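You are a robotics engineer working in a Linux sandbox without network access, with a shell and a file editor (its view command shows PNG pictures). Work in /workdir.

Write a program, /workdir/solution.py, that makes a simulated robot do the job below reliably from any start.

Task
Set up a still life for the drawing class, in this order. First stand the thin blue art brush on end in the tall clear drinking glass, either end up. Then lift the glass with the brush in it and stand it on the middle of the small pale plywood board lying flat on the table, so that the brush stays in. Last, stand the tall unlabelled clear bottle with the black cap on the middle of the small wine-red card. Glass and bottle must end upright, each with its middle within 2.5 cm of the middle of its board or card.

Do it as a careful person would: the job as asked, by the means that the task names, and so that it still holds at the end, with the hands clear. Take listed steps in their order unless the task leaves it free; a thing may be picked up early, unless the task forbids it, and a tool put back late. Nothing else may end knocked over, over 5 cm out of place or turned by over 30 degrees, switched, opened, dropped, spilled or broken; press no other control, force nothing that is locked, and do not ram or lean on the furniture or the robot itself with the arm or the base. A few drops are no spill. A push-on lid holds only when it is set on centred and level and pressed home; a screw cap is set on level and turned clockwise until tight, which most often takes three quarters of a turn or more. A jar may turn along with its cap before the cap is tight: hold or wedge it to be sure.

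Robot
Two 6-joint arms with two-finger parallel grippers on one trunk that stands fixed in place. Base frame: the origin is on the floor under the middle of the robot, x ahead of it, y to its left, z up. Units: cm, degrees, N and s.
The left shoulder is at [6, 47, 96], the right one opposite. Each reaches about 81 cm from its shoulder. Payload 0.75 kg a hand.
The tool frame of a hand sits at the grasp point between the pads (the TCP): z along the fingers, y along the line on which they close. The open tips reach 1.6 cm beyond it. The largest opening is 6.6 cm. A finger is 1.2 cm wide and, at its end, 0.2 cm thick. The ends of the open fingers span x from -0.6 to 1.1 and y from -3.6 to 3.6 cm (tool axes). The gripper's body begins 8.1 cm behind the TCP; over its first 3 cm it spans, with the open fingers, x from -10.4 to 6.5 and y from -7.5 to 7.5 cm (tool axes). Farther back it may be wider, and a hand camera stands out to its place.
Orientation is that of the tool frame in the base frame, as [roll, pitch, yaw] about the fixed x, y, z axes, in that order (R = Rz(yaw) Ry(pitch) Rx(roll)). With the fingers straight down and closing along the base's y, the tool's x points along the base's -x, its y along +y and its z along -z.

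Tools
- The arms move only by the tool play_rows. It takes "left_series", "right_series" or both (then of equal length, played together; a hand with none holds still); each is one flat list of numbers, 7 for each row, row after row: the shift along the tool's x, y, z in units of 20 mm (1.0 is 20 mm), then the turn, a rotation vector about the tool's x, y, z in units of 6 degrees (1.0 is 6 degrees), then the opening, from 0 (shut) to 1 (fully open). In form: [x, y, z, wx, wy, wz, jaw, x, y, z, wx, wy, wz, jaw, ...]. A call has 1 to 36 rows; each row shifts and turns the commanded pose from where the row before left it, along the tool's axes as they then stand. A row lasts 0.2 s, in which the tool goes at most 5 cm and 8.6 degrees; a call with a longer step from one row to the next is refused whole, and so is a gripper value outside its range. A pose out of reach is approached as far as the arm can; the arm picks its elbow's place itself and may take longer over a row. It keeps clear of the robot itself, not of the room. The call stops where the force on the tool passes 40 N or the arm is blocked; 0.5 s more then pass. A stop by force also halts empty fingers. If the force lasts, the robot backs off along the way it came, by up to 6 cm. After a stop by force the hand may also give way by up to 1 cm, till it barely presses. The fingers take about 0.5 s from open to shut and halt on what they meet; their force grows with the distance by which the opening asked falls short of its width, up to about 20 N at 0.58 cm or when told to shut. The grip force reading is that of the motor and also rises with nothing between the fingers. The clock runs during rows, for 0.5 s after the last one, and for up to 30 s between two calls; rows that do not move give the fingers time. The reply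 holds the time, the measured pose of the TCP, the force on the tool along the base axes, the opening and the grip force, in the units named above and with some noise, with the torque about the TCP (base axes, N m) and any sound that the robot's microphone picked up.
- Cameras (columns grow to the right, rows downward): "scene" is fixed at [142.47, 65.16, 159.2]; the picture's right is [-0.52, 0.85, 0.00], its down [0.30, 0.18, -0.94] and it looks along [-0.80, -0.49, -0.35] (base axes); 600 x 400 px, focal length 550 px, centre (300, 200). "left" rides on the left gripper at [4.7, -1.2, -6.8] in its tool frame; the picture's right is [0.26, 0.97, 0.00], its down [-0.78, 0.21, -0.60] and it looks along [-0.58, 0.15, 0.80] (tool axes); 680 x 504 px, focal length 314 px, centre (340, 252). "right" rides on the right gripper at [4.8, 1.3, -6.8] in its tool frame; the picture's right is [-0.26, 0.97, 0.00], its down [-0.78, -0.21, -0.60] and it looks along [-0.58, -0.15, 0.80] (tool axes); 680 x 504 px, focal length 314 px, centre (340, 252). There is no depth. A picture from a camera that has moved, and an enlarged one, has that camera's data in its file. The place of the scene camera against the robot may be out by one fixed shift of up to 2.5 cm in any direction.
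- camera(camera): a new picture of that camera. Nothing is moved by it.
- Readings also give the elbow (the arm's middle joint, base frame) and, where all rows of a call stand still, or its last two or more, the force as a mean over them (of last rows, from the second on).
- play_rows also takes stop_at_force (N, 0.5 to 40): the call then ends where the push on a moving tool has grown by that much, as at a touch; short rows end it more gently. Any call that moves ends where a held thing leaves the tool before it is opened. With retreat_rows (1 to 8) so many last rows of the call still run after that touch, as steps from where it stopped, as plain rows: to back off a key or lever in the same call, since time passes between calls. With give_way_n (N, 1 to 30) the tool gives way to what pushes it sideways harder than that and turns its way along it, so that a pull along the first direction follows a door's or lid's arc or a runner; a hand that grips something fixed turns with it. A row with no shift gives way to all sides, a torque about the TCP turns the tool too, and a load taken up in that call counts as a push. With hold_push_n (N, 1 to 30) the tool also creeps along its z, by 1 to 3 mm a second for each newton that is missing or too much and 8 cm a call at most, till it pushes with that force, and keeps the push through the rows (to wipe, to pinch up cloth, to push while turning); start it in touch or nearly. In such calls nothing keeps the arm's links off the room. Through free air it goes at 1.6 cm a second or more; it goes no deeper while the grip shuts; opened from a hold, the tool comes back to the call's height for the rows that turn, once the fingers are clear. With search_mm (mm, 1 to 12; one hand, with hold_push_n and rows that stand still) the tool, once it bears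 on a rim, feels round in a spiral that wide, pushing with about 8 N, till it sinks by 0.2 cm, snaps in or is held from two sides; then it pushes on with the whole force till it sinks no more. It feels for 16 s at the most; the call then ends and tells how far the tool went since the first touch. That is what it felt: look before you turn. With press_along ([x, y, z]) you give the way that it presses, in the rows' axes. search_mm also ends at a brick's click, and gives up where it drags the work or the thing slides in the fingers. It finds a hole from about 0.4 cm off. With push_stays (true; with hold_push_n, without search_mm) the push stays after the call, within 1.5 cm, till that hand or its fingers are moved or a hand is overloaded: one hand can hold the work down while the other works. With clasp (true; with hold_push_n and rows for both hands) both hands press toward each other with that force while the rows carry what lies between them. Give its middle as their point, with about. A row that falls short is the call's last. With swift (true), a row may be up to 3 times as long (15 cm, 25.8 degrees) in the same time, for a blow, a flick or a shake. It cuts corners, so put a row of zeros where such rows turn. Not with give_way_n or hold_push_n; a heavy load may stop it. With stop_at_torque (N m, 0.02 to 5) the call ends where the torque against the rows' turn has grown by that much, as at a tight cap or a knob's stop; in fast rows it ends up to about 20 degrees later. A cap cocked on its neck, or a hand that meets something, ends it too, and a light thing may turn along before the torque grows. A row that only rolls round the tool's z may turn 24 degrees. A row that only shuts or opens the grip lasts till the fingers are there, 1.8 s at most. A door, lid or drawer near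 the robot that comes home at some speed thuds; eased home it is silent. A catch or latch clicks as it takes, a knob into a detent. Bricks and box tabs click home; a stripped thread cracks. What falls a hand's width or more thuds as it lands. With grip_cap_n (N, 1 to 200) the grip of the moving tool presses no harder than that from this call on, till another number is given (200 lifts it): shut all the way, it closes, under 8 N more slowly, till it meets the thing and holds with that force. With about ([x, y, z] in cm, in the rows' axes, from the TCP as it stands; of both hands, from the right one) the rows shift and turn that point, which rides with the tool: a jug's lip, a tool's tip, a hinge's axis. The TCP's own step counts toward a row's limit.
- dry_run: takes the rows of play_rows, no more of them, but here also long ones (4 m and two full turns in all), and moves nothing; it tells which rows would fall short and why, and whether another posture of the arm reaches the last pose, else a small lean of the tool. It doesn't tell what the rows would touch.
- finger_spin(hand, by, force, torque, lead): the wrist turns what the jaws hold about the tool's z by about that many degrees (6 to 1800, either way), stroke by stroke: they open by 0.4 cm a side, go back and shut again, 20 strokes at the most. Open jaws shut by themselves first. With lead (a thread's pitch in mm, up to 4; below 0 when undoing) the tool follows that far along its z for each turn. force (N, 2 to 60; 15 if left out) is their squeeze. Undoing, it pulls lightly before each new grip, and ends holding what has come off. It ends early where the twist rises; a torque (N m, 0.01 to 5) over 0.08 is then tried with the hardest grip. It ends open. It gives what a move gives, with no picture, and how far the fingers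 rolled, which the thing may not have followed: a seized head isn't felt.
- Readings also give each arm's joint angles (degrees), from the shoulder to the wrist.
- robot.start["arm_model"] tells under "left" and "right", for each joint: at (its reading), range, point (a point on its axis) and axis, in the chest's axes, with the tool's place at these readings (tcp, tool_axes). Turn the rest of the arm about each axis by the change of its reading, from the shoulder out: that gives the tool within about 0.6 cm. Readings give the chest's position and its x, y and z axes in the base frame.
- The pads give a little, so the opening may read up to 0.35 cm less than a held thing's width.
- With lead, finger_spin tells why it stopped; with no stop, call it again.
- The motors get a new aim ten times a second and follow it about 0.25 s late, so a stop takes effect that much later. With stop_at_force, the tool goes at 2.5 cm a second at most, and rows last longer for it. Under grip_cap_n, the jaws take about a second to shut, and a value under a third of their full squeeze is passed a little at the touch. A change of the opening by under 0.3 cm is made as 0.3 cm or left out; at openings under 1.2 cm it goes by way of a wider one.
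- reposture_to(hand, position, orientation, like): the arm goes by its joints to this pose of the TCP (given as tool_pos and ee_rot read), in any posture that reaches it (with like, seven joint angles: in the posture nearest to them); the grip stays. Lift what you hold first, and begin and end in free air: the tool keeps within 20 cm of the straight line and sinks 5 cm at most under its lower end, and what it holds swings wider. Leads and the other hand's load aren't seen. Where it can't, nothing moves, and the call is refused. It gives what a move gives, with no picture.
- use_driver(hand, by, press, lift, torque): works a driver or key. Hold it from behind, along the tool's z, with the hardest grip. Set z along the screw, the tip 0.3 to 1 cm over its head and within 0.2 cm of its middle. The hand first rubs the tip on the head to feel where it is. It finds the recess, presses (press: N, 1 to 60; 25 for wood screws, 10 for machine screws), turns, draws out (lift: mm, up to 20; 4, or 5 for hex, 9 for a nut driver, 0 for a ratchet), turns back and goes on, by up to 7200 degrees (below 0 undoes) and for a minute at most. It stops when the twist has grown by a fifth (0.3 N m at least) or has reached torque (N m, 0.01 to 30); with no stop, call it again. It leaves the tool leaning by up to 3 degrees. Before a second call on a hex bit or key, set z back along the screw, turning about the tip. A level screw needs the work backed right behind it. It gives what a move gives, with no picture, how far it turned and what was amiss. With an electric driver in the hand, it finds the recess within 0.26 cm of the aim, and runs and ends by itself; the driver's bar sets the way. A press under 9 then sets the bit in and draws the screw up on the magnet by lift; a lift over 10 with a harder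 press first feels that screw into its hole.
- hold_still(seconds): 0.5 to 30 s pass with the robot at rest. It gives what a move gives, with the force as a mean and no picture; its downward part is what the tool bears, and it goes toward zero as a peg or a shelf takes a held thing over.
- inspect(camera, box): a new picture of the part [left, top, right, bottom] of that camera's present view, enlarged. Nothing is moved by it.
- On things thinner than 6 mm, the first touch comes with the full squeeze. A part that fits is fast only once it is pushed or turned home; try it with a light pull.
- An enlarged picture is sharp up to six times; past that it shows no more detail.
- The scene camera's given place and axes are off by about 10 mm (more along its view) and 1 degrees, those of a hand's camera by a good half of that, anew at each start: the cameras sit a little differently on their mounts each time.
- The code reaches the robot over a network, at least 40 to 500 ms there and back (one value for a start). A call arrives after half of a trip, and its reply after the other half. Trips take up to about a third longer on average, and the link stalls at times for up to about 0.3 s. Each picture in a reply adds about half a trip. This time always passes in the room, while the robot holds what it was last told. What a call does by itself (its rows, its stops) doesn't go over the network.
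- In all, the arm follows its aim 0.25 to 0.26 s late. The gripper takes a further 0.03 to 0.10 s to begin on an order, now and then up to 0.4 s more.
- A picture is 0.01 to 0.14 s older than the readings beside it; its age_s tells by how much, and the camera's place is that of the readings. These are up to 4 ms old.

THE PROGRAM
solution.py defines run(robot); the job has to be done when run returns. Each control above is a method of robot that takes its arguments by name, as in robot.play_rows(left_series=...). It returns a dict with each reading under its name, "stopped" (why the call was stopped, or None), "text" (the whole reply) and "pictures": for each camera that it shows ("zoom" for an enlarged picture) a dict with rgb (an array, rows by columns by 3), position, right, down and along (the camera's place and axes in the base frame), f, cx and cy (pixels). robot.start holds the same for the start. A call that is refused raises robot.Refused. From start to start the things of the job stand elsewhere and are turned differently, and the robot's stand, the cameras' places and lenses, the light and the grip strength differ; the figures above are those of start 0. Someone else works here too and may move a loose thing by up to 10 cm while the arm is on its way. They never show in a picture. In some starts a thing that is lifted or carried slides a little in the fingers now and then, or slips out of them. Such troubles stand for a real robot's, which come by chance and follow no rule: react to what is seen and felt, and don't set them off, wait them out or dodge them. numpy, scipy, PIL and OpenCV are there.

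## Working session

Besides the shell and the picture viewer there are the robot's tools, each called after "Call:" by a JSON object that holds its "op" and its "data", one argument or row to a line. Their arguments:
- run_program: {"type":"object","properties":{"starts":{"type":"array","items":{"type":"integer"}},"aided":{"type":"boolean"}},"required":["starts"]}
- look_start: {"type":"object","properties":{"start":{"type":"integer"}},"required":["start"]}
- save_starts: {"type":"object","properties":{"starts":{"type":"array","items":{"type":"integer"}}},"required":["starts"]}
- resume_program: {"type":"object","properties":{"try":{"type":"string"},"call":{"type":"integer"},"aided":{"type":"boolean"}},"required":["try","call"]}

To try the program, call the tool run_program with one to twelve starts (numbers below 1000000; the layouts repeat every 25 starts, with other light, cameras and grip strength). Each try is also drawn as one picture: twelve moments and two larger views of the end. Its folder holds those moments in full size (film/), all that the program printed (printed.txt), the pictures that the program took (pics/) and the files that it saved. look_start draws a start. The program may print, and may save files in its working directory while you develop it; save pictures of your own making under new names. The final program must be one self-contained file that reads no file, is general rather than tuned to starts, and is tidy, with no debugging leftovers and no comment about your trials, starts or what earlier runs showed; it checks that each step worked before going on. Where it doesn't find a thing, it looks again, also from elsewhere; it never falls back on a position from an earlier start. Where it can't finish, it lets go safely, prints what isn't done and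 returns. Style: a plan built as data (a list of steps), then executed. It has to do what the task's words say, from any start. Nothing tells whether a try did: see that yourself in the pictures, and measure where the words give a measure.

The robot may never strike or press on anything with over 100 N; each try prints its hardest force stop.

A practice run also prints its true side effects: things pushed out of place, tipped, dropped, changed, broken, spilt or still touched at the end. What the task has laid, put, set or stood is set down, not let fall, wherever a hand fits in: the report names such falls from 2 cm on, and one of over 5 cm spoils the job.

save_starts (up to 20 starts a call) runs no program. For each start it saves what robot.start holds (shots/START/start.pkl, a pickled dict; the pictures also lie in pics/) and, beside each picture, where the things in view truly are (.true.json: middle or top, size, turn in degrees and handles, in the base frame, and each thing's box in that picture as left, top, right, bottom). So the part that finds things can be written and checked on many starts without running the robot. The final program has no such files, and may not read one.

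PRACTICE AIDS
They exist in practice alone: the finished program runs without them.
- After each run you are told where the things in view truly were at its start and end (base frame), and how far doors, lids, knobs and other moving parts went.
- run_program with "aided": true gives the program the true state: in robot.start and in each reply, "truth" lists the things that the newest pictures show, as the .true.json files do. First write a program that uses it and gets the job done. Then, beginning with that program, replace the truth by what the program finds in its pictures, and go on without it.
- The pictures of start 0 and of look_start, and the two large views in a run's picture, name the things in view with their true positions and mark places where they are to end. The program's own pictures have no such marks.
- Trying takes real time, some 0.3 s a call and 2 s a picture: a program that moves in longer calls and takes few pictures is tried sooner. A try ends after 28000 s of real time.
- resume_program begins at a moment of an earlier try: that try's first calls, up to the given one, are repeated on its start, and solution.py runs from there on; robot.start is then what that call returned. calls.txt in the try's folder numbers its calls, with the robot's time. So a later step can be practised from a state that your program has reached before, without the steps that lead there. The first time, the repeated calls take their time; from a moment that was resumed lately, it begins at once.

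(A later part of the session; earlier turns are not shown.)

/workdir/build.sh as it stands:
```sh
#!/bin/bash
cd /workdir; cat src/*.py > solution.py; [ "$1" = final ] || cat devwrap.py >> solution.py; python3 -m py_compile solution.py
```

```bash
cd /workdir && cat src/3_arm.py src/4_cell.py
```

```text
# ---------------------------------------------------------------- the arms

class Arm:
    """One arm: its kinematics, its camera, and moves that make up for the joints' friction."""

    LOW = np.array([-170.0, -90.0, 8.0, -165.0, 12.0, -165.0])     # keeps the wrist off its singularity
    HIGH = np.array([170.0, 64.0, 165.0, 165.0, 121.0, 165.0])
    SLACK = np.array([0.25, 0.9, 0.5, 0.3, 0.25, 0.3])             # how far each joint trails its aim
    BODY = np.vstack([                                             # points on the gripper, tool frame
        lattice([-3, 3], np.linspace(-7.5, 7.5, 7), [-8.1, -10.5]),
        lattice([-6, -8.2, -10.4], [-2.4, 0, 2.4], [-10.3, -14.5]),
        lattice([6.6], [-2.4, 0, 2.4], [-6.5, -9]),
        lattice([-3, 3], [-3, 3], [-13, -16, -19, -22])])

    def __init__(self, robot, side):
        self.robot, self.side = robot, side
        model = robot.start["arm_model"][side]
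        _, shoulder, _, elbow, _, wrist, _ = np.array(model["point"])
        self.shoulder = shoulder + robot.start["chest position"]
        self.links = [np.linalg.norm(v) for v in (elbow - shoulder, wrist - elbow, model["tcp"] - wrist)]
        self.bend = np.degrees(np.arctan2(elbow[0] - shoulder[0], elbow[2] - shoulder[2])) - model["at"][1]
        self.jaw = 1.0
        self.held = None                    # the thing between the fingers
        self.hold = None                    # its pose in the tool frame
        self.bias = np.zeros(6)             # aim less reading, friction apart
        self.sense = np.zeros(6)            # the way that each joint last went
        self.read(robot.start)
        self.aim = self.home = self.joints
        picture = robot.start["pictures"][side]
        self.mount = compose(invert(self.pose), Camera.pose_of(picture))
        self.lens, self.lens_fit = self.mount, 0.7      # the camera's pose against the real fingers
        self.brightest = np.mean(picture["rgb"], axis=2)

    @property
    def pose(self):
        return self.pos, self.axes

    def read(self, reply):
        self.pos = np.array(reply[self.side + "_tool_pos"], float)
        self.axes = Rotation.from_euler("xyz", reply[self.side + "_ee_rot"], degrees=True).as_matrix()
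        self.width = reply[self.side + "_grip_width"]
        self.joints = self.solve(self.pos, self.axes)

    def forward(self, joints):
        """Tool place, tool axes, elbow and wrist for one posture or for many."""
        waist, shoulder, elbow, twist, tilt, roll = np.transpose(joints)
        upper = turn("ZY", waist, shoulder + self.bend)
        fore = turn("ZY", waist, shoulder + elbow)
        axes = fore @ turn("ZYZ", twist, tilt, roll)
        elbow_at = self.shoulder + self.links[0] * upper[..., 2]
        wrist_at = elbow_at + self.links[1] * fore[..., 2]
        return wrist_at + self.links[2] * axes[..., 2], axes, elbow_at, wrist_at

    def solve(self, pos, axes):
        """Joints for a pose, with no regard to their ranges."""
        upper, fore, hand = self.links
        wrist = pos - hand * axes[:, 2] - self.shoulder
        span = np.linalg.norm(wrist)
        lean = np.degrees(np.arccos(wrist[2] / span))
        cosines = (span ** 2 + np.array([1, -1]) * (upper ** 2 - fore ** 2)) / (2 * span * np.array([upper, fore]))
        back, ahead = np.degrees(np.arccos(np.clip(cosines, -1, 1)))
        rest = turn("ZY", bearing(wrist), lean + ahead).T @ axes
        return np.array([bearing(wrist), lean - back - self.bend, back + ahead + self.bend, bearing(rest[:, 2]),
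                         np.degrees(np.arccos(np.clip(rest[2, 2], -1, 1))), bearing([-rest[2, 0], rest[2, 1]])])

    def reach(self, pos, axes, spare=0.0):
        """Joints for a pose, or None unless the arm gets there with some centimetres and degrees to spare."""
        wrist = pos - self.links[2] * axes[:, 2] - self.shoulder
        if np.linalg.norm(wrist) > self.links[0] + self.links[1] - 0.3 - spare or np.hypot(*wrist[:2]) < 11 + spare:
            return None
        joints = self.solve(pos, axes)
        return joints if np.all((joints >= self.LOW + 3 * spare) & (joints <= self.HIGH - 3 * spare)) else None

    def line(self, *poses, spare=0.0):
        """Postures along the straight ways between poses, or None if the arm can't follow them."""
        path = [self.solve(*poses[0])]
        for start, end in zip(poses, poses[1:]):
            rotation = Rotation.from_matrix(end[1] @ start[1].T).as_rotvec(degrees=True)
            count = int(max(np.linalg.norm(end[0] - start[0]) / 2.5, np.linalg.norm(rotation) / 6)) + 1
            for share in np.arange(1, count + 1) / count:
                joints = self.reach(start[0] + share * (end[0] - start[0]), spin(share * rotation) @ start[1], spare)
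                if joints is None or np.abs(joints - path[-1]).max() > 40:
                    return None
                path.append(joints)

    def hull(self, postures, load=None, jaw=OPENING):
        """Points on the fingers, gripper, load and the forearm's underside, for each posture."""
        pos, axes, elbow, wrist = self.forward(np.atleast_2d(postures))
        fingers = [(x * wide, y * (jaw / 2 + thick), z) for x in (-1, 1) for y in (-1, 1)
                   for wide, thick, z in ((0.6, 0.1, 1.6), (1.4, 1.4, -1.5), (2.2, 2.8, -5.0))]
        points = np.vstack([self.BODY, fingers] + ([] if load is None else [load]))
        forearm = elbow[:, None] + (wrist - elbow)[:, None] * np.linspace(0, 0.9, 9)[:, None] - 3.5 * UP
        return np.concatenate([pos[:, None] + points @ axes.transpose(0, 2, 1), forearm], axis=1)

    def play(self, rows):
        """Play rows of shift and turn with the present jaw order."""
        for first in range(0, len(rows), 36):
            series = [float(value) for row in rows[first:first + 36] for value in (*row, self.jaw)]
            reply = self.robot.play_rows(**{self.side + "_series": series})
            self.read(reply)
            if reply["stopped"] or "out of reach" in reply["text"]:
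                self.aim, self.sense = self.joints + self.bias, np.zeros(6)
                raise Trouble(f"the {self.side} arm was stopped: {reply['stopped'] or 'out of reach'}")

    def follow(self, path, speed=1.0, free=True):
        """Go through postures, easing in and out.  Off free air, what falls short is not made up for."""
        pos, axes, _, _ = self.forward(path)
        turns = np.degrees(Rotation.from_matrix(axes[:-1].transpose(0, 2, 1) @ axes[1:]).magnitude())
        effort = np.max([np.linalg.norm(np.diff(pos, axis=0), axis=1) / 3.6, turns / 6.0,
                         np.abs(np.diff(path, axis=0)).max(axis=1) / 10.0], axis=0)
        marks = np.r_[0, np.cumsum(effort + 1e-6)] / speed
        count = int(np.ceil(marks[-1])) + 2
        pace = np.minimum(np.minimum(np.arange(count) + 0.5, count - 0.5 - np.arange(count)) / 2, 1)
        stops = np.cumsum(pace) / pace.sum() * marks[-1]
        steps = np.transpose([np.interp(stops, marks, joint) for joint in path.T])
        aims, turning_point = [self.aim], path[0]
        for step in steps:
            going = np.abs(step - turning_point) > 0.12
            self.sense = np.where(going, np.sign(step - turning_point), self.sense)
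            turning_point = np.where(going, step, turning_point)
            aims.append(step + self.bias + self.sense * self.SLACK)
        self.aim = aims[-1]
        self.play(self.rows_through(np.array(aims)))
        if free:
            self.bias = self.bias + 0.7 * np.clip(path[-1] - self.joints, -3, 3)

    def rows_through(self, aims):
        pos, axes, _, _ = self.forward(aims)
        rows = []
        for k in range(len(aims) - 1):
            shift = axes[k].T @ (pos[k + 1] - pos[k])
            rotation = Rotation.from_matrix(axes[k].T @ axes[k + 1]).as_rotvec(degrees=True)
            parts = int(max(np.linalg.norm(shift) / 4.9, np.linalg.norm(rotation) / 8.4)) + 1
            rows += [np.r_[spin(rotation * part / parts).T @ shift / 2, rotation / 6] / parts for part in range(parts)]
        return rows

    def glide(self, pos, axes, speed=0.5, within=np.inf):
        """Go straight to a pose, and nudge the tool until it reads that near."""
        for _ in range(4):
            path = self.line(self.pose, (pos, axes))
            if path is None:
                raise Trouble(f"the {self.side} arm can't get to {np.round(pos)}")
            self.follow(path, speed)
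            if np.linalg.norm(self.pos - pos) < within:
                return

    def touch_down(self, pos, axes, farthest):
        """Sink from a pose in short steps until the tool stays behind its aim."""
        aim, least = self.pose, np.inf
        for depth in np.arange(0.6, farthest, 0.3):
            path = self.line(aim, (pos - depth * UP, axes))
            if path is None:
                break
            self.follow(path, 0.25, free=False)
            aim = (pos - depth * UP, axes)
            lag = self.pos[2] - aim[0][2]
            least = min(least, lag)
            if lag > least + 0.55:
                return
        raise Trouble(f"the {self.side} hand felt nothing under it")

    def set_jaw(self, width):
        self.jaw = width / OPENING
        self.play(np.zeros((4, 6)))

    def look(self):
        picture = self.robot.camera(camera=self.side)["pictures"][self.side]
        self.pos, self.axes = compose(Camera.pose_of(picture), invert(self.mount))
        self.joints = self.solve(*self.pose)
        if self.jaw == 1 and self.lens_fit < 0.95:
            self.brightest = np.maximum(self.brightest, np.mean(picture["rgb"], axis=2))
            lens, fit = fit_lens(picture, self.brightest, self.mount, self.width)
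            if fit > self.lens_fit:
                self.lens, self.lens_fit = lens, fit
        return View(picture, compose(self.pose, self.lens), self.pos + finger_corners(self.width) @ self.axes.T)


# ---------------------------------------------------------------- the table as a whole

def brush_points(pose):
    return pose[0] + np.linspace(*BRUSH_ENDS, 10)[:, None] * pose[1][:, 0]


class Cell:
    """Both arms, where the things were last seen, safe ways between them, and places to look from."""

    MARGIN = 5.0            # kept from everything on long moves
    CLUTTER = 79.0          # beyond this x stand the workshop's own things
    OVERVIEWS = [("right", (55, -24)), ("left", (61, 22)), ("right", (58, 6)), ("left", (54, -4)),
                 ("right", (56, -42)), ("left", (56, 38))]

    def __init__(self, robot):
        self.robot = robot
        self.arms = {side: Arm(robot, side) for side in ("right", "left")}
        self.poses = {}
        self.lean = None    # the way that the brush leans while it stands in the glass

    def other(self, arm):
        return self.arms["left" if arm.side == "right" else "right"]

    def nearest_arms(self, place):
        return sorted(self.arms.values(), key=lambda arm: apart(arm.shoulder, place))

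    def rest(self, place):
        """The height of what a thing at this place rests on."""
        for slab, size in ((BOARD, BOARD_SIZE), (CARD, CARD_SIZE)):
            if slab in self.poses:
                middle, axes = self.poses[slab]
                if np.all(np.abs((place - middle) @ axes)[:2] < size[:2] / 2):
                    return middle[2]
        return TABLE

    def note(self, thing, sighting):
        rest = TABLE if thing in (BOARD, CARD) else self.rest(sighting.place)
        self.poses[thing] = np.r_[sighting.place[:2], rest + thing.height], spin(bearing(sighting.axes[:, 0]) * UP)

    def posts(self, skip=None):
        """Upright cylinders round the tall things, as the middle of the top and the radius."""
        tops = {thing: pose[0] for thing, pose in self.poses.items() if thing is not skip}
        posts = [(tops[thing] + rise * UP, 3.2) for thing, rise in ((GLASS, 0), (BOTTLE, 0.8)) if thing in tops]
        if GLASS in tops and self.lean is not None:
            posts.append((tops[GLASS] + 2 * self.lean + 8 * UP, 4.0))
        return posts

    def gaps(self, arm, hulls, skip=None):
        """For each hull, its least distance from the table, the clutter, the other arm and each post."""
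        x, z = hulls[..., 0], hulls[..., 2]
        ground = np.where(x < 30, TABLE + 7, TABLE if GLASS in self.poses and BOTTLE in self.poses else TABLE + 23)
        if BOARD in self.poses:
            ground = ground + 2 * (np.linalg.norm(hulls - self.poses[BOARD][0], axis=-1) < 12)
        other = self.other(arm)
        gaps = [z - ground, np.maximum(self.CLUTTER - x, z - TABLE - 32),
                KDTree(other.hull(other.joints, self.load(other))[0]).query(hulls)[0] - 6]
        for top, radius in self.posts(skip):
            beside, above = np.linalg.norm((hulls - top)[..., :2], axis=-1) - radius, z - top[2]
            gaps.append(np.hypot(beside.clip(0), above.clip(0)) + np.maximum(beside, above).clip(max=0))
        return np.min(gaps, axis=-1).T

    @staticmethod
    def load(arm):
        return brush_points(arm.hold) if arm.held is BRUSH else None

    def route(self, arm, goal):
        """The shortest of some ways through the joints' space that keeps its distance; None if none does."""
        start, options = arm.joints, [[arm.joints, goal]]
        for back, fold in product((8, 16, 28, 42), (0, -0.7, 0.6)):
            lift = np.array([0, -back, fold * back, 0, 0, 0])
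            options += [[start, (start + goal) / 2 + lift, goal], [start, start + lift, goal],
                        [start, goal + lift, goal], [start, start + lift, goal + lift, goal]]
        best, least = None, np.inf
        for stops in options:
            stops[1:-1] = [np.clip(stop, arm.LOW, arm.HIGH) for stop in stops[1:-1]]
            path = np.vstack([start] + [np.linspace(a, b, int(np.abs(b - a).max() / 4) + 2)[1:]
                                        for a, b in zip(stops, stops[1:])])
            pos, _, _, wrist = arm.forward(path)
            steps = np.linalg.norm(np.diff(pos, axis=0), axis=1) + 0.15 * np.abs(np.diff(path, axis=0)).max(axis=1)
            if steps.sum() > least or np.linalg.norm((wrist - arm.shoulder)[:, :2], axis=1).min() < 6:
                continue
            gaps = self.gaps(arm, arm.hull(path, self.load(arm), arm.jaw * OPENING))
            tight = (self.MARGIN + 1 - gaps[1:]).clip(0).sum(axis=1)
            off_table = (WORK_AREA[0][0] + 10 - pos[1:, 0]).clip(0) * (arm.held is not None)
            cost = steps @ (1 + 0.5 * tight + 0.3 * off_table)
            if cost < least and np.all(gaps >= np.minimum(self.MARGIN, np.minimum(gaps[0], gaps[-1]) - 0.4)):
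                best, least = path, cost
        return best

    def travel(self, arm, goal):
        path = self.route(arm, goal)
        if path is None:
            raise Trouble(f"the {arm.side} arm has no clear way")
        arm.follow(path, 1.0 if arm.held is None else 0.7)

    def park(self, arm):
        if np.abs(arm.joints - arm.home).max() > 5:
            self.travel(arm, arm.home)

    def views(self, arm, points, distance, rise, coming=None):
        """Take an arm to one new place after another from which it sees some points, and look.

        Coming: a hull that the other arm is about to take up.
        """
        middle, other = np.mean(points, axis=0), self.other(arm)
        coming = other.hull(other.joints)[0] if coming is None else coming
        blinds = np.vstack([coming] + [top - np.arange(0, 15, 3)[:, None] * UP for top, _ in self.posts()
                                       if apart(top, middle) > 5])
        options = []
        for aside, slope, far, roll in lattice(range(-60, 61, 10), range(25, 66, 10), (0.85, 1, 1.2, 1.45), (0, 180)):
            heading = bearing(middle - arm.shoulder) + aside
            sight = turn("ZY", heading, slope)[:, 0]
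            axes = turn("ZYZ", heading, 90 + slope + (-20 if roll else 20), roll)
            joints = arm.reach(middle - far * distance * sight - axes @ arm.lens[0], axes, spare=1)
            if joints is not None:
                eye = middle - far * distance * sight
                lines = eye + np.linspace(0.1, 0.9, 16)[:, None, None] * (points - eye)
                options.append((joints, sight, lines, abs(slope - rise) / 12 + 4 * abs(far - 1)))
        if not options:
            return
        postures, sights, lines, costs = (np.array(column) for column in zip(*options))
        costs += 6 * ramp(KDTree(blinds).query(lines)[0].min(axis=1), 5, 2).mean(axis=1)
        hulls = arm.hull(postures)
        while True:
            free = np.minimum(self.gaps(arm, hulls).min(axis=1), KDTree(coming).query(hulls)[0].min(axis=1) - 6)
            totals = np.where(free > self.MARGIN, costs + np.abs(postures - arm.joints).max(axis=1) / 200, np.inf)
            best = totals.argmin()
            if totals[best] == np.inf:
                return
            path = self.route(arm, postures[best])
            costs[best] = np.inf
            if path is not None:
                arm.follow(path)
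                costs += 5 * ramp(sights @ sights[best], np.cos(np.radians(40)), np.cos(np.radians(15)))
                yield arm.look()

    def overviews(self, near=None):
        """Views of one part of the table after another, beginning near a place."""
        spots = sorted(self.OVERVIEWS, key=lambda spot: 0 if near is None else apart(spot[1], near))
        tours = [self.views(self.arms[side], np.array([[*spot, TABLE + 9]]), 48, 50) for side, spot in spots]
        for _ in range(2):
            for tour in tours:
                yield from islice(tour, 1)
            yield View(self.robot.camera(camera="scene")["pictures"]["scene"])

    def find(self, things):
        """Look all over the table for those of the things whose place isn't known."""
        missing = [thing for thing in things if thing not in self.poses]
        for view in self.overviews(self.lost_at) if missing else ():
            levelled = False
            for thing in list(missing):
                sighting = search(view, thing)
                if sighting:
                    self.note(thing, sighting)
                    missing.remove(thing)
                    if not levelled:
                        view, levelled = view.anchored(sighting, self.poses[thing][0]), True
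            if not missing:
                return
        if missing:
            raise Trouble("can't find the " + ", the ".join(thing.name for thing in missing))

    lost_at = None

    def lose(self, thing):
        self.lost_at = self.poses.pop(thing)[0]
        return Trouble(f"the {thing.name} isn't where it was")

    def anchor(self, view, thing):
        """A view set right by a thing that it shows, or None.  A thing seen far off its place was moved."""
        place = self.poses[thing][0]
        sightings = [search(view, thing, place, 6)]
        if not sightings[0] or sightings[0].score < thing.enough:
            sightings.append(search(view, thing))
        sighting = max(filter(None, sightings), key=lambda found: found.score, default=None)
        if sighting and apart(sighting.place, place) > 4.5:
            self.note(thing, sighting)
        return sighting and view.anchored(sighting, self.poses[thing][0])

    def watch(self, arm, thing, points, distance, rise, coming=None):
        """Views from one place after another, each set right by the thing."""
        for view in islice(self.views(arm, points, distance, rise, coming), 5):
            view = self.anchor(view, thing)
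            if view:
                yield view
```

```bash
cd /workdir && cat src/5_brush.py src/6_stand.py src/7_plan.py
```

```text
# ---------------------------------------------------------------- the brush into the glass

PINCH = np.array([0.25, 0.0, 1.1])      # where a thing pinched off the table lies in the tool frame
BRUSH_JAW = 2.6                         # opening with which the fingers come down round the brush
LEAN = 7.0                              # of the brush as it goes in, so that it settles away from the hand


@dataclass(frozen=True)
class BrushGrip:
    """A grip near one end of the brush, with the longer part along the tool's -x."""
    end: int            # 1 if the bristles go in first, -1 if the handle does
    tilt: float         # of the fingers toward the longer part
    roll: float         # about the brush

    @property
    def tip(self):
        return BRUSH_ENDS[self.end > 0]

    def tool(self, brush):
        axes = turn("ZXY", bearing(self.end * brush[1][:, 0]), self.roll, 180 - self.tilt)
        return brush[0] + (self.tip - 16.6 * self.end) * brush[1][:, 0] - axes @ PINCH, axes

    def stations(self, brush):
        """Two places from which the hand looks at the brush, and the last one above it."""
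        pos, axes = self.tool(brush)
        return [(pos + axes @ [2.5, 0, -13], axes), (pos + axes @ [0, 0, -5.5], axes), (pos + 1.5 * UP, axes)]


def entry_poses(rim, heading, hold, grip):
    """Tool poses with the brush's tip over the rim, then on the floor of the glass, then drawn back."""
    ahead, down = along(heading), grip.end * hold[1][:, 0]
    axes = side_grip(heading, LEAN + np.degrees(np.arctan2(down[2], -down[0])))
    axes = swing(axes @ down, -unit(UP + np.tan(np.radians(LEAN)) * ahead)) @ axes
    tip = axes @ (hold[0] + grip.tip * hold[1][:, 0])
    over, inside = rim + 2.5 * UP + 0.2 * ahead - tip, rim - (GLASS_FLOOR - 0.4) * UP - 0.8 * ahead - tip
    inside[2] = max(inside[2], rim[2] + 2.2)
    return [(over, axes), (inside, axes), (inside - 8 * ahead + 4 * UP, axes)]


def strain(arm, path):
    """How near a way comes to the arm's full stretch or to the end of a joint's range."""
    stretch = np.linalg.norm(arm.forward(path)[3] - arm.shoulder, axis=1).max()
    return ramp(stretch, 55, 60) + ramp(np.minimum(path - arm.LOW, arm.HIGH - path).min(), 18, 3)


def plan_entry(cell, arm, hold, grip):
    """The cost and heading of the best way to put the held brush into the glass."""
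    rim, best = cell.poses[GLASS][0], (np.inf, None)
    for aside in range(-80, 81, 8):
        heading = bearing(rim - arm.shoulder) + aside
        path = arm.line(*entry_poses(rim, heading, hold, grip), spare=0.7)
        if path is not None:
            room = cell.gaps(arm, arm.hull(path), skip=GLASS).min()
            if room > 2:
                best = min(best, (strain(arm, path) + 2 * ramp(room, 7, 2) + abs(aside - 30) / 100, heading))
    return best


def plan_brush_grip(cell):
    """The arm and grip with most room, among those that can also put the brush into the glass."""
    brush = cell.poses[BRUSH]
    for arm in cell.nearest_arms(brush[0]):
        cell.park(cell.other(arm))
        options = []
        for end, tilt in product((1, -1), (-5, 5, 15, 25, 35)):
            entry = None
            for roll in (0, -10, 10, -20, 20, -30, 30):
                grip = BrushGrip(end, tilt, roll)
                path = arm.line(*grip.stations(brush), shifted(grip.tool(brush), -0.7 * UP), spare=0.4)
                if path is None:
                    continue
                room = cell.gaps(arm, arm.hull(path, jaw=5))[:, 1:].min()
                entry = entry or plan_entry(cell, arm, compose(invert(grip.tool(brush)), brush), grip)
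                if room > 0.8 and entry[1] is not None:
                    cost = strain(arm, path) + 4 * ramp(room, 5.5, 0.8) + abs(roll) / 15 + abs(tilt - 15) / 50
                    options.append((cost + entry[0], grip))
        if options:
            return arm, min(options, key=lambda option: option[0])[1]
    raise Trouble("no hand can take the brush where it lies")


def take_brush(cell):
    """Pinch the brush off the table, steering by the hand's own camera."""
    for _ in range(3):
        arm, grip = plan_brush_grip(cell)
        believed = cell.poses[BRUSH]
        cell.travel(arm, arm.solve(*grip.stations(believed)[0]))
        view = arm.look()
        sighting = search(view, BRUSH, believed[0], 8)
        if not sighting or sighting.score < BRUSH.enough - 0.1:
            raise cell.lose(BRUSH)
        cell.note(BRUSH, sighting)
        brush = sighting.pos, cell.poses[BRUSH][1]
        path = arm.line(arm.pose, *grip.stations(brush)[1:], shifted(grip.tool(brush), -0.7 * UP), spare=0.1)
        if (brush[1][:, 0] @ believed[1][:, 0] > 0.95 and apart(brush[0], believed[0]) < 3.5 and path is not None
                and cell.gaps(arm, arm.hull(path, jaw=5))[:, 1:].min() > 0.8):
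            break
    else:
        raise Trouble("found no steady way to the brush")
    arm.glide(*grip.stations(brush)[1])
    closer = settle([arm.look()], BRUSH, (sighting.pos, sighting.axes), 0.6, leeway=(0.6, 0.6, 0.4, 1, 1, 3))
    if closer.score < 0.35:
        raise cell.lose(BRUSH)
    brush = closer.pos, spin(bearing(closer.axes[:, 0]) * UP)
    above = grip.stations(brush)[2]
    arm.set_jaw(BRUSH_JAW)
    arm.glide(*above, speed=0.3, within=0.4)
    arm.touch_down(*above, 5.0)
    arm.set_jaw(0)
    if not 0.15 < arm.width < 1.3:
        raise Trouble("the fingers missed the brush")
    arm.held, arm.hold = BRUSH, compose(invert(grip.tool(brush)), brush)
    arm.taken_at = arm.pose
    del cell.poses[BRUSH]
    arm.glide(*shifted(above, 7 * UP), speed=0.4)
    return arm, grip


def sight_held_brush(cell, arm, grip):
    """The held brush's pose against the glass, from two places of the other hand."""
    rim, expected = cell.poses[GLASS][0], compose(arm.pose, arm.hold)
    points = np.array([rim - 6 * UP, rim, rim + 6 * UP, rim + 12 * UP])
    pinch = arm.pos + arm.axes @ PINCH
    twists = spin(lattice(spread(4, 4), spread(28, 4), [0]) @ [np.cross(UP, arm.axes[:, 1]), arm.axes[:, 1], UP])
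    shifts = lattice(*[spread(3.5, 0.7)] * 2, spread(2.4, 1.2))
    places = (pinch + twists @ (expected[0] - pinch) + shifts[:, None]).reshape(-1, 3)
    axes = np.tile(twists @ expected[1], (len(shifts), 1, 1))
    views = []
    for view in cell.watch(cell.other(arm), GLASS, points, 36, 38):
        if apart(cell.poses[GLASS][0], rim) > 0:
            return None
        for earlier in views:
            if unit(view.eye - rim) @ unit(earlier.eye - rim) < 0.93:
                sighting = pick_brush_pose([view, earlier], places, axes)
                if sighting.score > 0.45:
                    return sighting.pos, sighting.axes
        views.append(view)
    raise Trouble("can't see the brush over the glass")


def put_brush_in_glass(cell):
    cell.find([BRUSH])
    arm, grip = take_brush(cell)
    heading = None
    for _ in range(6):
        if heading is None:
            heading = plan_entry(cell, arm, arm.hold, grip)[1]
            if heading is None:
                raise Trouble("the brush can't be brought to the glass")
            cell.travel(arm, arm.solve(*entry_poses(cell.poses[GLASS][0], heading, arm.hold, grip)[0]))
        arm.glide(*entry_poses(cell.poses[GLASS][0], heading, arm.hold, grip)[0], speed=0.3, within=0.4)
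        brush = sight_held_brush(cell, arm, grip)
        if brush is None:
            heading = None
            continue
        arm.hold = compose(invert(arm.pose), brush)
        over, inside, away = entry_poses(cell.poses[GLASS][0], heading, arm.hold, grip)
        if arm.line(arm.pose, over, inside, away) is None:
            heading = None
        elif apart(brush_points(brush)[-(grip.end > 0)], cell.poses[GLASS][0]) < 1.2:
            break
    else:
        raise Trouble("the brush won't line up with the glass")
    arm.glide(*over, speed=0.3, within=0.3)
    arm.glide(*inside, speed=0.3, within=0.3)
    arm.set_jaw(BRUSH_JAW)
    arm.held, cell.lean = None, along(heading)
    arm.glide(*away, speed=0.3)
    arm.set_jaw(OPENING)


def brush_is_in_glass(cell):
    """Look from two sides for the brush leaning from the floor of the glass over its rim."""
    cell.find([GLASS])
    rim = cell.poses[GLASS][0]
    points = np.array([rim - 12 * UP, rim, rim + 7 * UP])
    ways, feet, ends = zip(*product(range(0, 360, 6), lattice(*[spread(2.1, 0.7)] * 2, [-GLASS_FLOOR]), (0, 1)))
    rising = unit(2.5 * np.array([along(way) for way in ways]) - feet)
    axis = rising * np.where(ends, -1, 1)[:, None]
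    places = rim + feet - np.take(BRUSH_ENDS, ends)[:, None] * axis
    axes = np.stack([axis, unit(np.cross([1, 0, 0], axis)), np.cross(axis, unit(np.cross([1, 0, 0], axis)))], axis=2)
    views = []
    for view in islice(cell.watch(cell.nearest_arms(rim)[0], GLASS, points, 32, 40), 3):
        for earlier in views:
            sighting = pick_brush_pose([view, earlier], places, axes)
            if sighting.score > 0.45:
                top = max(brush_points((sighting.pos, sighting.axes)), key=lambda point: point[2])
                cell.lean = along(bearing(top - rim))
                return True
        views.append(view)
    cell.lean = None
    return False


# ---------------------------------------------------------------- glass and bottle onto board and card

@dataclass(frozen=True)
class SideGrip:
    below: float        # the TCP below the origin of the thing's outline
    widths: tuple       # the range of openings at which the thing is held


SIDE_GRIPS = {GLASS: SideGrip(3.5, (5.0, 6.45)), BOTTLE: SideGrip(2.4, (2.0, 4.6))}
STATIONS = [(14.0, 9.0), (8.5, 4.0), (4.2, 0.5)]    # behind and above the grip, where the hand looks
PITCH = 13.0                                        # of the fingers, so that the gripper clears the table
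CLEAR = 1.5                                         # under a carried thing


def side_pose(point, heading, back=0.0, up=0.0):
    return point - back * along(heading) + up * UP, side_grip(heading, PITCH)


def carry_height(cell, thing, target):
    return max(cell.poses[target][0][2], cell.poses[thing][0][2] - thing.height) + CLEAR


def side_options(cell, arm, thing, point, stations, rise):
    """Cost of each heading from which the hand can come to a grip point and go straight up from it."""
    options = {}
    for aside in range(-84, 85, 7):
        heading = bearing(point - arm.shoulder) + aside
        path = arm.line(*(side_pose(point, heading, *station) for station in [*stations, (0, -0.7), (0, rise)]),
                        spare=0.7)
        if path is not None:
            room = (cell.gaps(arm, arm.hull(path), skip=thing)[:, 1:]).min()
            if room > 1.5:
                options[heading] = strain(arm, path) + 3 * ramp(room, 6, 1.5) + abs(abs(aside) - 30) / 60
    return options


def carry_way(cell, arm, thing, start, end):
    """The way of a carried thing between two tool poses, bent round what stands between; None if there is none."""
    body = side_grip(0, PITCH).T @ (lattice([-3.2, 0, 3.2], [-3.2, 0, 3.2], [-9, 0]) * [1, 1, 1]).T
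    across = np.cross(UP, end[0] - start[0]) / max(apart(end[0], start[0]), 1)
    halfway = spin(Rotation.from_matrix(end[1] @ start[1].T).as_rotvec(degrees=True) / 2) @ start[1]
    for bend in (0, 5, -5, 10, -10, 16, -16):
        path = arm.line(start, ((start[0] + end[0]) / 2 + bend * across, halfway), end, spare=0.3)
        if path is None:
            continue
        gaps, pos = cell.gaps(arm, arm.hull(path, body.T), skip=thing)[:, 1:], arm.forward(path)[0]
        if thing is BOTTLE:
            gaps = np.c_[gaps, [slab_gap(cell.poses[BOARD], BOARD_SIZE, point) - 3.2 for point in pos]]
        gaps = np.c_[gaps, pos[:, 0] - WORK_AREA[0][0]]
        if np.all(gaps >= np.minimum(3.5, np.minimum(gaps[0], gaps[-1]) - 0.4)):
            return path
    return None


def slab_gap(pose, size, point):
    return np.linalg.norm((np.abs((point - pose[0]) @ pose[1]) - size / 2)[:2].clip(0))


def plan_move(cell, thing, target):
    """The arm, and its headings for taking the thing and for setting it down."""
    grip = SIDE_GRIPS[thing]
    source, goal = cell.poses[thing][0] - grip.below * UP, cell.poses[target][0] + (thing.height - grip.below) * UP
    height = carry_height(cell, thing, target) + thing.height - grip.below
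    for arm in cell.nearest_arms((source + goal) / 2):
        cell.park(cell.other(arm))
        takes = side_options(cell, arm, thing, source, STATIONS, height - source[2])
        puts = side_options(cell, arm, thing, goal, STATIONS[1:], height - goal[2])
        if thing is GLASS and cell.lean is not None:
            takes = {way: cost + 3 * ramp(along(way) @ cell.lean, -0.3, -0.8) for way, cost in takes.items()}
        for take, put in sorted(product(takes, puts), key=lambda p: takes[p[0]] + puts[p[1]] + abs(p[0] - p[1]) / 80):
            if carry_way(cell, arm, thing, side_pose(source, take, up=height - source[2]),
                         side_pose(goal, put, up=height - goal[2])) is not None:
                return arm, take, put
    raise Trouble(f"no hand can bring the {thing.name} to the {target.name}")


def close_in(cell, arm, thing, heading):
    """Bring the open fingers round a standing thing from the side, station by station."""
    below, nominal = SIDE_GRIPS[thing].below, side_grip(heading, PITCH)
    sighting, first, uprights = None, None, []
    point, axes = cell.poses[thing][0] - below * UP, nominal
    for back, up in STATIONS + STATIONS[-1:] * 3:
        if first:
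            arm.glide(side_pose(point, heading, back, up)[0], axes, speed=0.35)
        view, before = arm.look(), point
        if first:
            sighting = search(view, thing, arm.pos + error.T @ (point + below * UP - arm.pos), 1.5)
        else:
            sighting = search(view, thing, point + below * UP, 5)
        if not sighting:
            raise cell.lose(thing)
        uprights.append(sighting.axes[:, 2])
        level = swing(unit(np.sum(uprights, axis=0)), UP)
        offset = level @ (sighting.pos - arm.pos) - below * UP
        first = first or (arm.pos, sighting.pos - arm.pos)
        drift = bearing(arm.pos - first[0]) - bearing(level @ (first[1] - sighting.pos + arm.pos))
        yaw = np.clip((drift + 180) % 360 - 180, -5, 5) * ramp(apart(arm.pos, first[0]), 2, 8)
        error = spin(yaw * UP) @ level
        point, axes = arm.pos + spin(yaw * UP) @ offset, error.T @ nominal
        cell.poses[thing] = np.r_[point[:2], cell.poses[thing][0][2]], np.eye(3)
        aside = abs(np.cross(along(heading), point - arm.pos)[2])
        if back == STATIONS[-1][0] and aside < (0.2 if thing is GLASS else 0.4) and apart(point, before) < 0.6:
            break
    else:
        if aside > 0.5:
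            raise Trouble(f"the hand won't line up with the {thing.name}")
    arm.glide(point - 0.2 * along(heading), axes, speed=0.2)
    return point, axes, error


def take_standing(cell, arm, thing, heading):
    grip = SIDE_GRIPS[thing]
    cell.travel(arm, arm.solve(*side_pose(cell.poses[thing][0] - grip.below * UP, heading, *STATIONS[0])))
    point, axes, error = close_in(cell, arm, thing, heading)
    arm.set_jaw(0)
    if not grip.widths[0] < arm.width < grip.widths[1]:
        raise Trouble(f"the fingers missed the {thing.name}")
    arm.held, arm.taken_at = thing, arm.pose
    arm.hold = compose(invert(arm.pose), (point + grip.below * UP, np.eye(3)))


def release_standing(cell, arm, farthest):
    """Lower the held thing until it stands, open the fingers and draw them straight back."""
    thing, bias = arm.held, arm.bias
    arm.touch_down(*arm.pose, farthest)
    place = compose(arm.pose, arm.hold)[0]
    arm.set_jaw(OPENING)
    arm.held = None
    cell.poses[thing] = np.r_[place[:2], cell.rest(place) + thing.height], np.eye(3)
    back_off(arm)


def back_off(arm):
    pos, axes = arm.pose
    for back, up in ((3.0, 0.3), STATIONS[1]):
        arm.glide(pos - back * along(bearing(axes[:, 2])) + up * UP, axes, speed=0.25)


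def stand_on(thing, target, cell):
    """Carry the glass or the bottle low over the table, line it up by the other hand's camera and set it down."""
    cell.find([thing, target])
    arm, take, put = plan_move(cell, thing, target)
    rest, height = cell.poses[thing][0][2] - thing.height, carry_height(cell, thing, target)
    take_standing(cell, arm, thing, take)
    pos, axes = arm.taken_at
    level, axes = pos[2] + height - rest, spin((put - take) * UP) @ axes
    arm.glide(np.r_[pos[:2], level], arm.axes, speed=0.2, within=0.3)
    middle = cell.poses[target][0]
    points = np.array([middle + 7 * along(way) for way in range(0, 360, 60)] + [middle + (CLEAR + thing.height) * UP] * 3)
    coming = arm.hull(arm.solve(np.r_[middle[:2], level], axes))[0]
    watcher = cell.other(arm)
    views = cell.watch(watcher, target, points, 38, 48, coming)
    if next(views, None) is None:
        raise cell.lose(target)
    offset = np.zeros(3)
    for _ in range(6):
        middle = cell.poses[target][0]
        goal = np.r_[middle[:2], level] + offset, axes
        path = carry_way(cell, arm, thing, arm.pose, goal)
        if path is None:
            raise Trouble(f"the {thing.name} can't be brought to the {target.name}")
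        arm.follow(path, 0.3)
        arm.glide(*goal, speed=0.2, within=0.4)
        expected = np.r_[(arm.pos - offset)[:2], height + thing.height]
        for view in chain([cell.anchor(watcher.look(), target)], views):
            sighting = view and search(view, thing, expected, 4, lean=12)
            if sighting or apart(middle, cell.poses[target][0]) > 0:
                break
        else:
            raise Trouble(f"can't see the {thing.name} over the {target.name}")
        if apart(middle, cell.poses[target][0]) > 0:
            continue
        foot = sighting.pos - thing.height * sighting.axes[:, 2]
        offset = (arm.pos - foot) * [1, 1, 0]
        if apart(foot, middle) < 0.7:
            break
    else:
        raise Trouble(f"the {thing.name} won't line up with the {target.name}")
    release_standing(cell, arm, CLEAR + 3)


def stands_on(thing, target, cell):
    """Look whether the thing stands upright well within the allowed distance of the target's middle."""
    cell.find([thing, target])
    middle = cell.poses[target][0]
    if apart(cell.poses[thing][0], middle) > 7:
        return False
    points = np.array([middle + 7 * along(way) for way in range(0, 360, 90)] + [middle + thing.height * UP] * 3)
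    for view in cell.watch(cell.nearest_arms(middle)[0], target, points, 34, 48):
        middle = cell.poses[target][0]
        sighting = search(view, thing, middle + thing.height * UP, 5)
        if sighting:
            foot = sighting.pos - thing.height * sighting.axes[:, 2]
            cell.poses[thing] = np.r_[foot[:2], middle[2] + thing.height], np.eye(3)
            return apart(foot, middle) < 1.8
    cell.lose(thing)
    return False


# ---------------------------------------------------------------- the plan

@dataclass(frozen=True)
class Step:
    aim: str
    do: callable
    holds: callable


PLAN = [
    Step("stand the brush in the glass", put_brush_in_glass, brush_is_in_glass),
    Step("stand the glass on the board", partial(stand_on, GLASS, BOARD), partial(stands_on, GLASS, BOARD)),
    Step("stand the bottle on the card", partial(stand_on, BOTTLE, CARD), partial(stands_on, BOTTLE, CARD)),
]


def run(robot):
    cell = Cell(robot)
    cell.find([GLASS, BOARD, CARD, BOTTLE, BRUSH])
    for step in PLAN:
        step.do(cell)
        print(step.aim, step.holds(cell))
    for arm in cell.arms.values():
        cell.park(arm)
```

```bash
cd /workdir && ./build.sh && cat dev.py mont.py summ.py && python3 summ.py | head -40 && ls runs
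```

```text
import glob,pickle,time,sys,os
import numpy as np
np.set_printoptions(precision=2,suppress=True,linewidth=200)
exec(''.join(open(f).read() for f in sorted(glob.glob('/workdir/src/[0-2]*.py'))))
from data import load
from mont import mont,Image,ImageDraw
NAMES={'brush':'art brush','glass':'tall glass','bottle':'drawing ink bottle','board':'rough plywood blank','card':'book cover board'}
def mkview(raw,lens):
    pic,(p,R),_,w=raw
    return View(pic,(p+R@lens[0],R@lens[1]),p+finger_corners(w)@R.T)
def draw(pic,view,items,z=2,box=None):
    im=Image.fromarray(pic['rgb']); 
    if box is None: box=(0,0,im.width,im.height)
    box=[int(b) for b in box]; im=im.crop(box).resize((int((box[2]-box[0])*z),int((box[3]-box[1])*z)),Image.BICUBIC); d=ImageDraw.Draw(im)
    for th,s in items:
        if s is None: continue
        for st in th.outline((view.eye-s.pos)@s.axes):
            for u in (view.project(s.pos+st.points@s.axes.T)+.5-box[:2])*z: d.ellipse([u[0]-1,u[1]-1,u[0]+1,u[1]+1],fill=(255,0,0))
    return im
def around(pic,view,th,s,size=270):
    U=np.vstack([view.project(s.pos+st.points@s.axes.T) for st in th.outline((view.eye-s.pos)@s.axes)]); c=(U.max(0)+U.min(0))/2; h=int(min(300,np.ptp(U,axis=0).max()/2+12)); c=c.astype(int)
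    return draw(pic,view,[(th,s)],size/2/h,(c[0]-h,c[1]-h,c[0]+h,c[1]+h))
def lenses(st,log):
    out={}
    for side in('left','right'):
        L=[raw for tag,sd,raw in log if sd==side]; br=np.max([st['pictures'][side]['rgb'].mean(2),L[0][0]['rgb'].mean(2)],0).astype(np.float32)
        out[side]=fit_lens(L[0][0],br,L[0][2],L[0][3])
    return out
import sys,pickle,numpy as np
from PIL import Image,ImageDraw
def mont(ims,cols,out,labels=None):
    w=max(i.width for i in ims);h=max(i.height for i in ims)
    rows=(len(ims)+cols-1)//cols
    M=Image.new('RGB',(w*cols,h*rows))
    for k,i in enumerate(ims):
        i=i.copy()
        if labels: ImageDraw.Draw(i).text((3,3),str(labels[k]),fill=(255,255,0))
        M.paste(i,((k%cols)*w,(k//cols)*h))
    M.save(out)
if __name__=='__main__':
    for n,rng in enumerate([range(0,9),range(9,18),range(18,25)]):
        ims=[Image.fromarray(pickle.load(open(f'shots/{s}/start.pkl','rb'))['pictures']['scene']['rgb']) for s in rng]
        mont(ims,3,f'v/scenes{n}.png',list(rng))
import json,pickle,sys,os
for s in sorted(int(x) for x in os.listdir('shots')):
    t=json.load(open(f'shots/{s}/pics/000_scene.true.json'))
    st=pickle.load(open(f'shots/{s}/start.pkl','rb'))
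    print(s, 'chest',st['chest position'], 'L',st['left_tool_pos'],'R',st['right_tool_pos'],'cam',st['pictures']['scene']['position'],st['pictures']['scene']['along'],st['pictures']['scene']['f'])
    for x in t['things']: print('    ',x['name'],x['centre'],x['size'],x['yaw'],x['foot_top_z'],x['box'])
0 chest [0.0, 0.0, 95.98] L [29.99, 47.05, 115.76] R [30.01, -47.0, 115.72] cam [142.47  65.16 159.2 ] [-0.8001 -0.4857 -0.3519] 549.5
     art brush [61.5, -28.0, 90.5] [22.5, 0.9, 1.0] 131.0 [90.0, 91.0] [105, 291, 198, 303]
     tall glass [45.2, -28.2, 97.5] [6.4, 6.2, 15.0] -54.0 [90.0, 105.0] [179, 217, 207, 277]
     rough plywood blank [55.5, -5.3, 90.9] [16.0, 13.0, 1.8] 3.0 [90.0, 91.8] [197, 285, 281, 336]
     drawing ink bottle [61.5, 12.9, 101.4] [6.4, 6.4, 22.8] -41.0 [90.0, 112.8] [276, 256, 308, 356]
     book cover board [45.7, 14.1, 90.1] [11.0, 13.0, 0.3] -173.0 [90.0, 90.3] [298, 298, 367, 333]
1 chest [-0.02, 0.0, 96.02] L [29.99, 47.01, 115.75] R [30.05, -47.04, 115.71] cam [ 72.96 -82.47 138.74] [-0.3797  0.8411 -0.3852] 416.8
     art brush [60.5, -25.5, 90.5] [22.5, 0.9, 1.0] -154.0 [90.0, 91.0] [296, 314, 427, 320]
     tall glass [44.5, -21.1, 97.5] [6.4, 6.2, 15.0] 18.0 [90.0, 105.0] [270, 206, 305, 292]
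     rough plywood blank [54.8, 0.5, 90.9] [16.0, 13.0, 1.8] -9.0 [90.0, 91.8] [325, 219, 413, 267]
     drawing ink bottle [67.5, 33.1, 101.4] [6.4, 6.4, 22.8] 115.0 [90.0, 112.8] [431, 128, 462, 206]
     book cover board [44.8, 22.9, 90.1] [11.0, 13.0, 0.3] -2.0 [90.0, 90.3] [329, 191, 380, 214]
     lid [67.5, 33.1, 112.3] [3.2, 3.2, 1.6] 115.0 [111.5, 113.1] [448, 120, 461, 129]
2 chest [-0.01, -0.02, 96.01] L [29.98, 47.05, 115.74] R [30.02, -46.97, 115.76] cam [ 91.64  71.13 149.45] [-0.5961 -0.7082 -0.3785] 537.9
     art brush [60.7, -25.2, 90.5] [22.5, 0.9, 1.0] -144.0 [90.0, 91.0] [89, 267, 150, 327]
     tall glass [43.6, -31.9, 97.5] [6.4, 6.2, 15.0] 156.0 [90.0, 105.0] [162, 194, 195, 265]
     rough plywood blank [48.1, -3.9, 90.9] [16.0, 13.0, 1.8] -18.0 [90.0, 91.8] [182, 287, 283, 348]
     drawing ink bottle [71.4, 13.3, 101.4] [6.4, 6.4, 22.8] 67.0 [90.0, 112.8] [124, 301, 179, 400]
     book cover board [45.8, 12.5, 90.1] [11.0, 13.0, 0.3] -72.0 [90.0, 90.3] [247, 327, 342, 390]
3 chest [0.0, 0.0, 95.99] L [30.05, 46.98, 115.75] R [30.05, -47.06, 115.79] cam [ 76.8   86.19 136.38] [-0.4228 -0.8677 -0.2615] 549.5
     art brush [61.4, -34.4, 90.5] [22.5, 0.9, 1.0] -150.0 [90.0, 91.0] [78, 242, 162, 274]
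     tall glass [45.2, -25.3, 97.5] [6.4, 6.2, 15.0] 141.0 [90.0, 105.0] [188, 193, 218, 267]
     rough plywood blank [46.2, -4.4, 90.9] [16.0, 13.0, 1.8] 92.0 [90.0, 91.8] [184, 272, 279, 325]
     drawing ink bottle [63.5, 30.5, 101.4] [6.4, 6.4, 22.8] -49.0 [90.0, 112.8] [151, 273, 210, 400]
     book cover board [44.1, 14.0, 90.1] [11.0, 13.0, 0.3] 178.0 [90.0, 90.3] [234, 320, 327, 372]
     lid [63.5, 30.5, 112.3] [3.2, 3.2, 1.6] -49.0 [111.5, 113.1] [163, 254, 193, 278]
4 chest [-0.02, -0.01, 95.99] L [30.02, 47.03, 115.76] R [30.02, -46.97, 115.83] cam [ 93.19 -76.62 138.5 ] [-0.5859  0.7    -0.4084] 384.8
     art brush [64.0, -30.1, 90.5] [22.5, 0.9, 1.0] 53.0 [90.0, 91.0] [271, 300, 390, 322]
     tall glass [55.5, -14.7, 97.5] [6.4, 6.2, 15.0] -132.0 [90.0, 105.0] [328, 193, 360, 268]
     rough plywood blank [53.5, 6.3, 90.9] [16.0, 13.0, 1.8] 67.0 [90.0, 91.8] [357, 204, 421, 242]
     drawing ink bottle [58.7, 34.3, 101.4] [6.4, 6.4, 22.8] 12.0 [90.0, 112.8] [429, 128, 458, 201]
     book cover board [46.5, 29.8, 90.1] [11.0, 13.0, 0.3] 3.0 [90.0, 90.3] [371, 181, 420, 203]
     lid [58.7, 34.3, 112.3] [3.2, 3.2, 1.6] 12.0 [111.5, 113.1] [445, 121, 458, 129]
5 chest [0.0, 0.01, 96.01] L [30.01, 46.99, 115.69] R [30.03, -47.02, 115.8] cam [119.28 -55.78 141.3 ] [-0.7817  0.475  -0.4041] 426.7
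     art brush [66.3, -26.2, 90.5] [22.5, 0.9, 1.0] 129.0 [90.0, 91.0] [257, 274, 305, 357]
     tall glass [52.7, -10.8, 97.5] [6.4, 6.2, 15.0] 90.0 [90.0, 105.0] [300, 184, 331, 261]
     rough plywood blank [59.3, 2.6, 90.9] [16.0, 13.0, 1.8] 10.0 [90.0, 91.8] [336, 222, 431, 276]
     drawing ink bottle [69.3, 20.7, 101.4] [6.4, 6.4, 22.8] -164.0 [90.0, 112.8] [459, 155, 502, 254]
     book cover board [53.9, 21.0, 90.1] [11.0, 13.0, 0.3] 104.0 [90.0, 90.3] [389, 206, 457, 237]
6 chest [-0.0, -0.0, 96.01] L [30.03, 47.02, 115.75] R [30.01, -47.03, 115.72] cam [ 64.41  82.15 146.  ] [-0.3238 -0.8706 -0.3705] 526.7
003_start0
004_start0
004_start12
004_start4
005_start11
005_start13
006_start13
007_start25
007_start26
007_start27
008_start28
008_start29
008_start30
008_start31
008_start32
008_start33
008_start34
008_start35
008_start36
008_start37
008_start38Traceback (most recent call last):
  File "/workdir/summ.py", line 5, in <module>
    print(s, 'chest',st['chest position'], 'L',st['left_tool_pos'],'R',st['right_tool_pos'],'cam',st['pictures']['scene']['position'],st['pictures']['scene']['along'],st['pictures']['scene']['f'])
    ~~~~~^^^^^^^^^^^^^^^^^^^^^^^^^^^^^^^^^^^^^^^^^^^^^^^^^^^^^^^^^^^^^^^^^^^^^^^^^^^^^^^^^^^^^^^^^^^^^^^^^^^^^^^^^^^^^^^^^^^^^^^^^^^^^^^^^^^^^^^^^^^^^^^^^^^^^^^^^^^^^^^^^^^^^^^^^^^^^^^^^^^^^^^^^^^
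BrokenPipeError: [Errno 32] Broken pipe
```

Call:
{"op": "run_program", "data": {
  "starts": [0],
  "aided": true
}}

```text
start 0: the program ran to its end; ended at 64 s after 25 calls; force stops 0; side effects: none; picture: runs/009_start0/film.png
truly, at the start (base frame, cm): art brush middle [61.5, -28.0, 90.5], turned 131.0 degrees; tall glass middle [45.2, -28.2, 97.5], turned -54.0 degrees; rough plywood blank middle [55.5, -5.3, 90.9], turned 3.0 degrees; drawing ink bottle middle [61.5, 12.9, 101.4], turned -41.0 degrees; book cover board middle [45.7, 14.1, 90.1], turned -173.0 degrees
truly, at the end (base frame, cm): art brush middle [61.5, -28.0, 90.5], turned 131.0 degrees; tall glass middle [45.2, -28.2, 97.5], turned -54.0 degrees; rough plywood blank middle [55.5, -5.3, 90.9], turned 3.0 degrees; drawing ink bottle middle [61.5, 12.9, 101.4], turned -41.0 degrees; book cover board middle [45.7, 14.1, 90.1], turned -173.0 degrees; lino brayer roller middle [82.5, -26.4, 92.0], turned to -4.0 degrees (shut 0.0, open 360.0); lino brayer middle [82.9, -35.6, 94.0], turned -88.0 degrees; wide brayer roller middle [95.5, -33.5, 93.6], turned to -1.5 degrees (shut 0.0, open 360.0); baren middle [95.0, -63.0, 93.5], turned -90.0 degrees; wide brayer middle [105.4, -34.5, 94.8], turned -6.0 degrees
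truly, parts that move: lino brayer roller turns from 0 (shut) to 360 (open) degrees: -4 at the start, -4 to -4 on the way, -4 at the end; wide brayer roller turns from 0 (shut) to 360 (open) degrees: -1.5 at the start, -1.5 to -1.5 on the way, -1.5 at the end
CRASH    step.do(cell)
    ~~~~~~~^^^^^^
  File "solution.py", line 943, in put_brush_in_glass
    arm, grip = take_brush(cell)
                ~~~~~~~~~~^^^^^^
  File "solution.py", line 911, in take_brush
    raise Trouble("the fingers missed the brush")
<run_path>.Trouble: the fingers missed the brush
```

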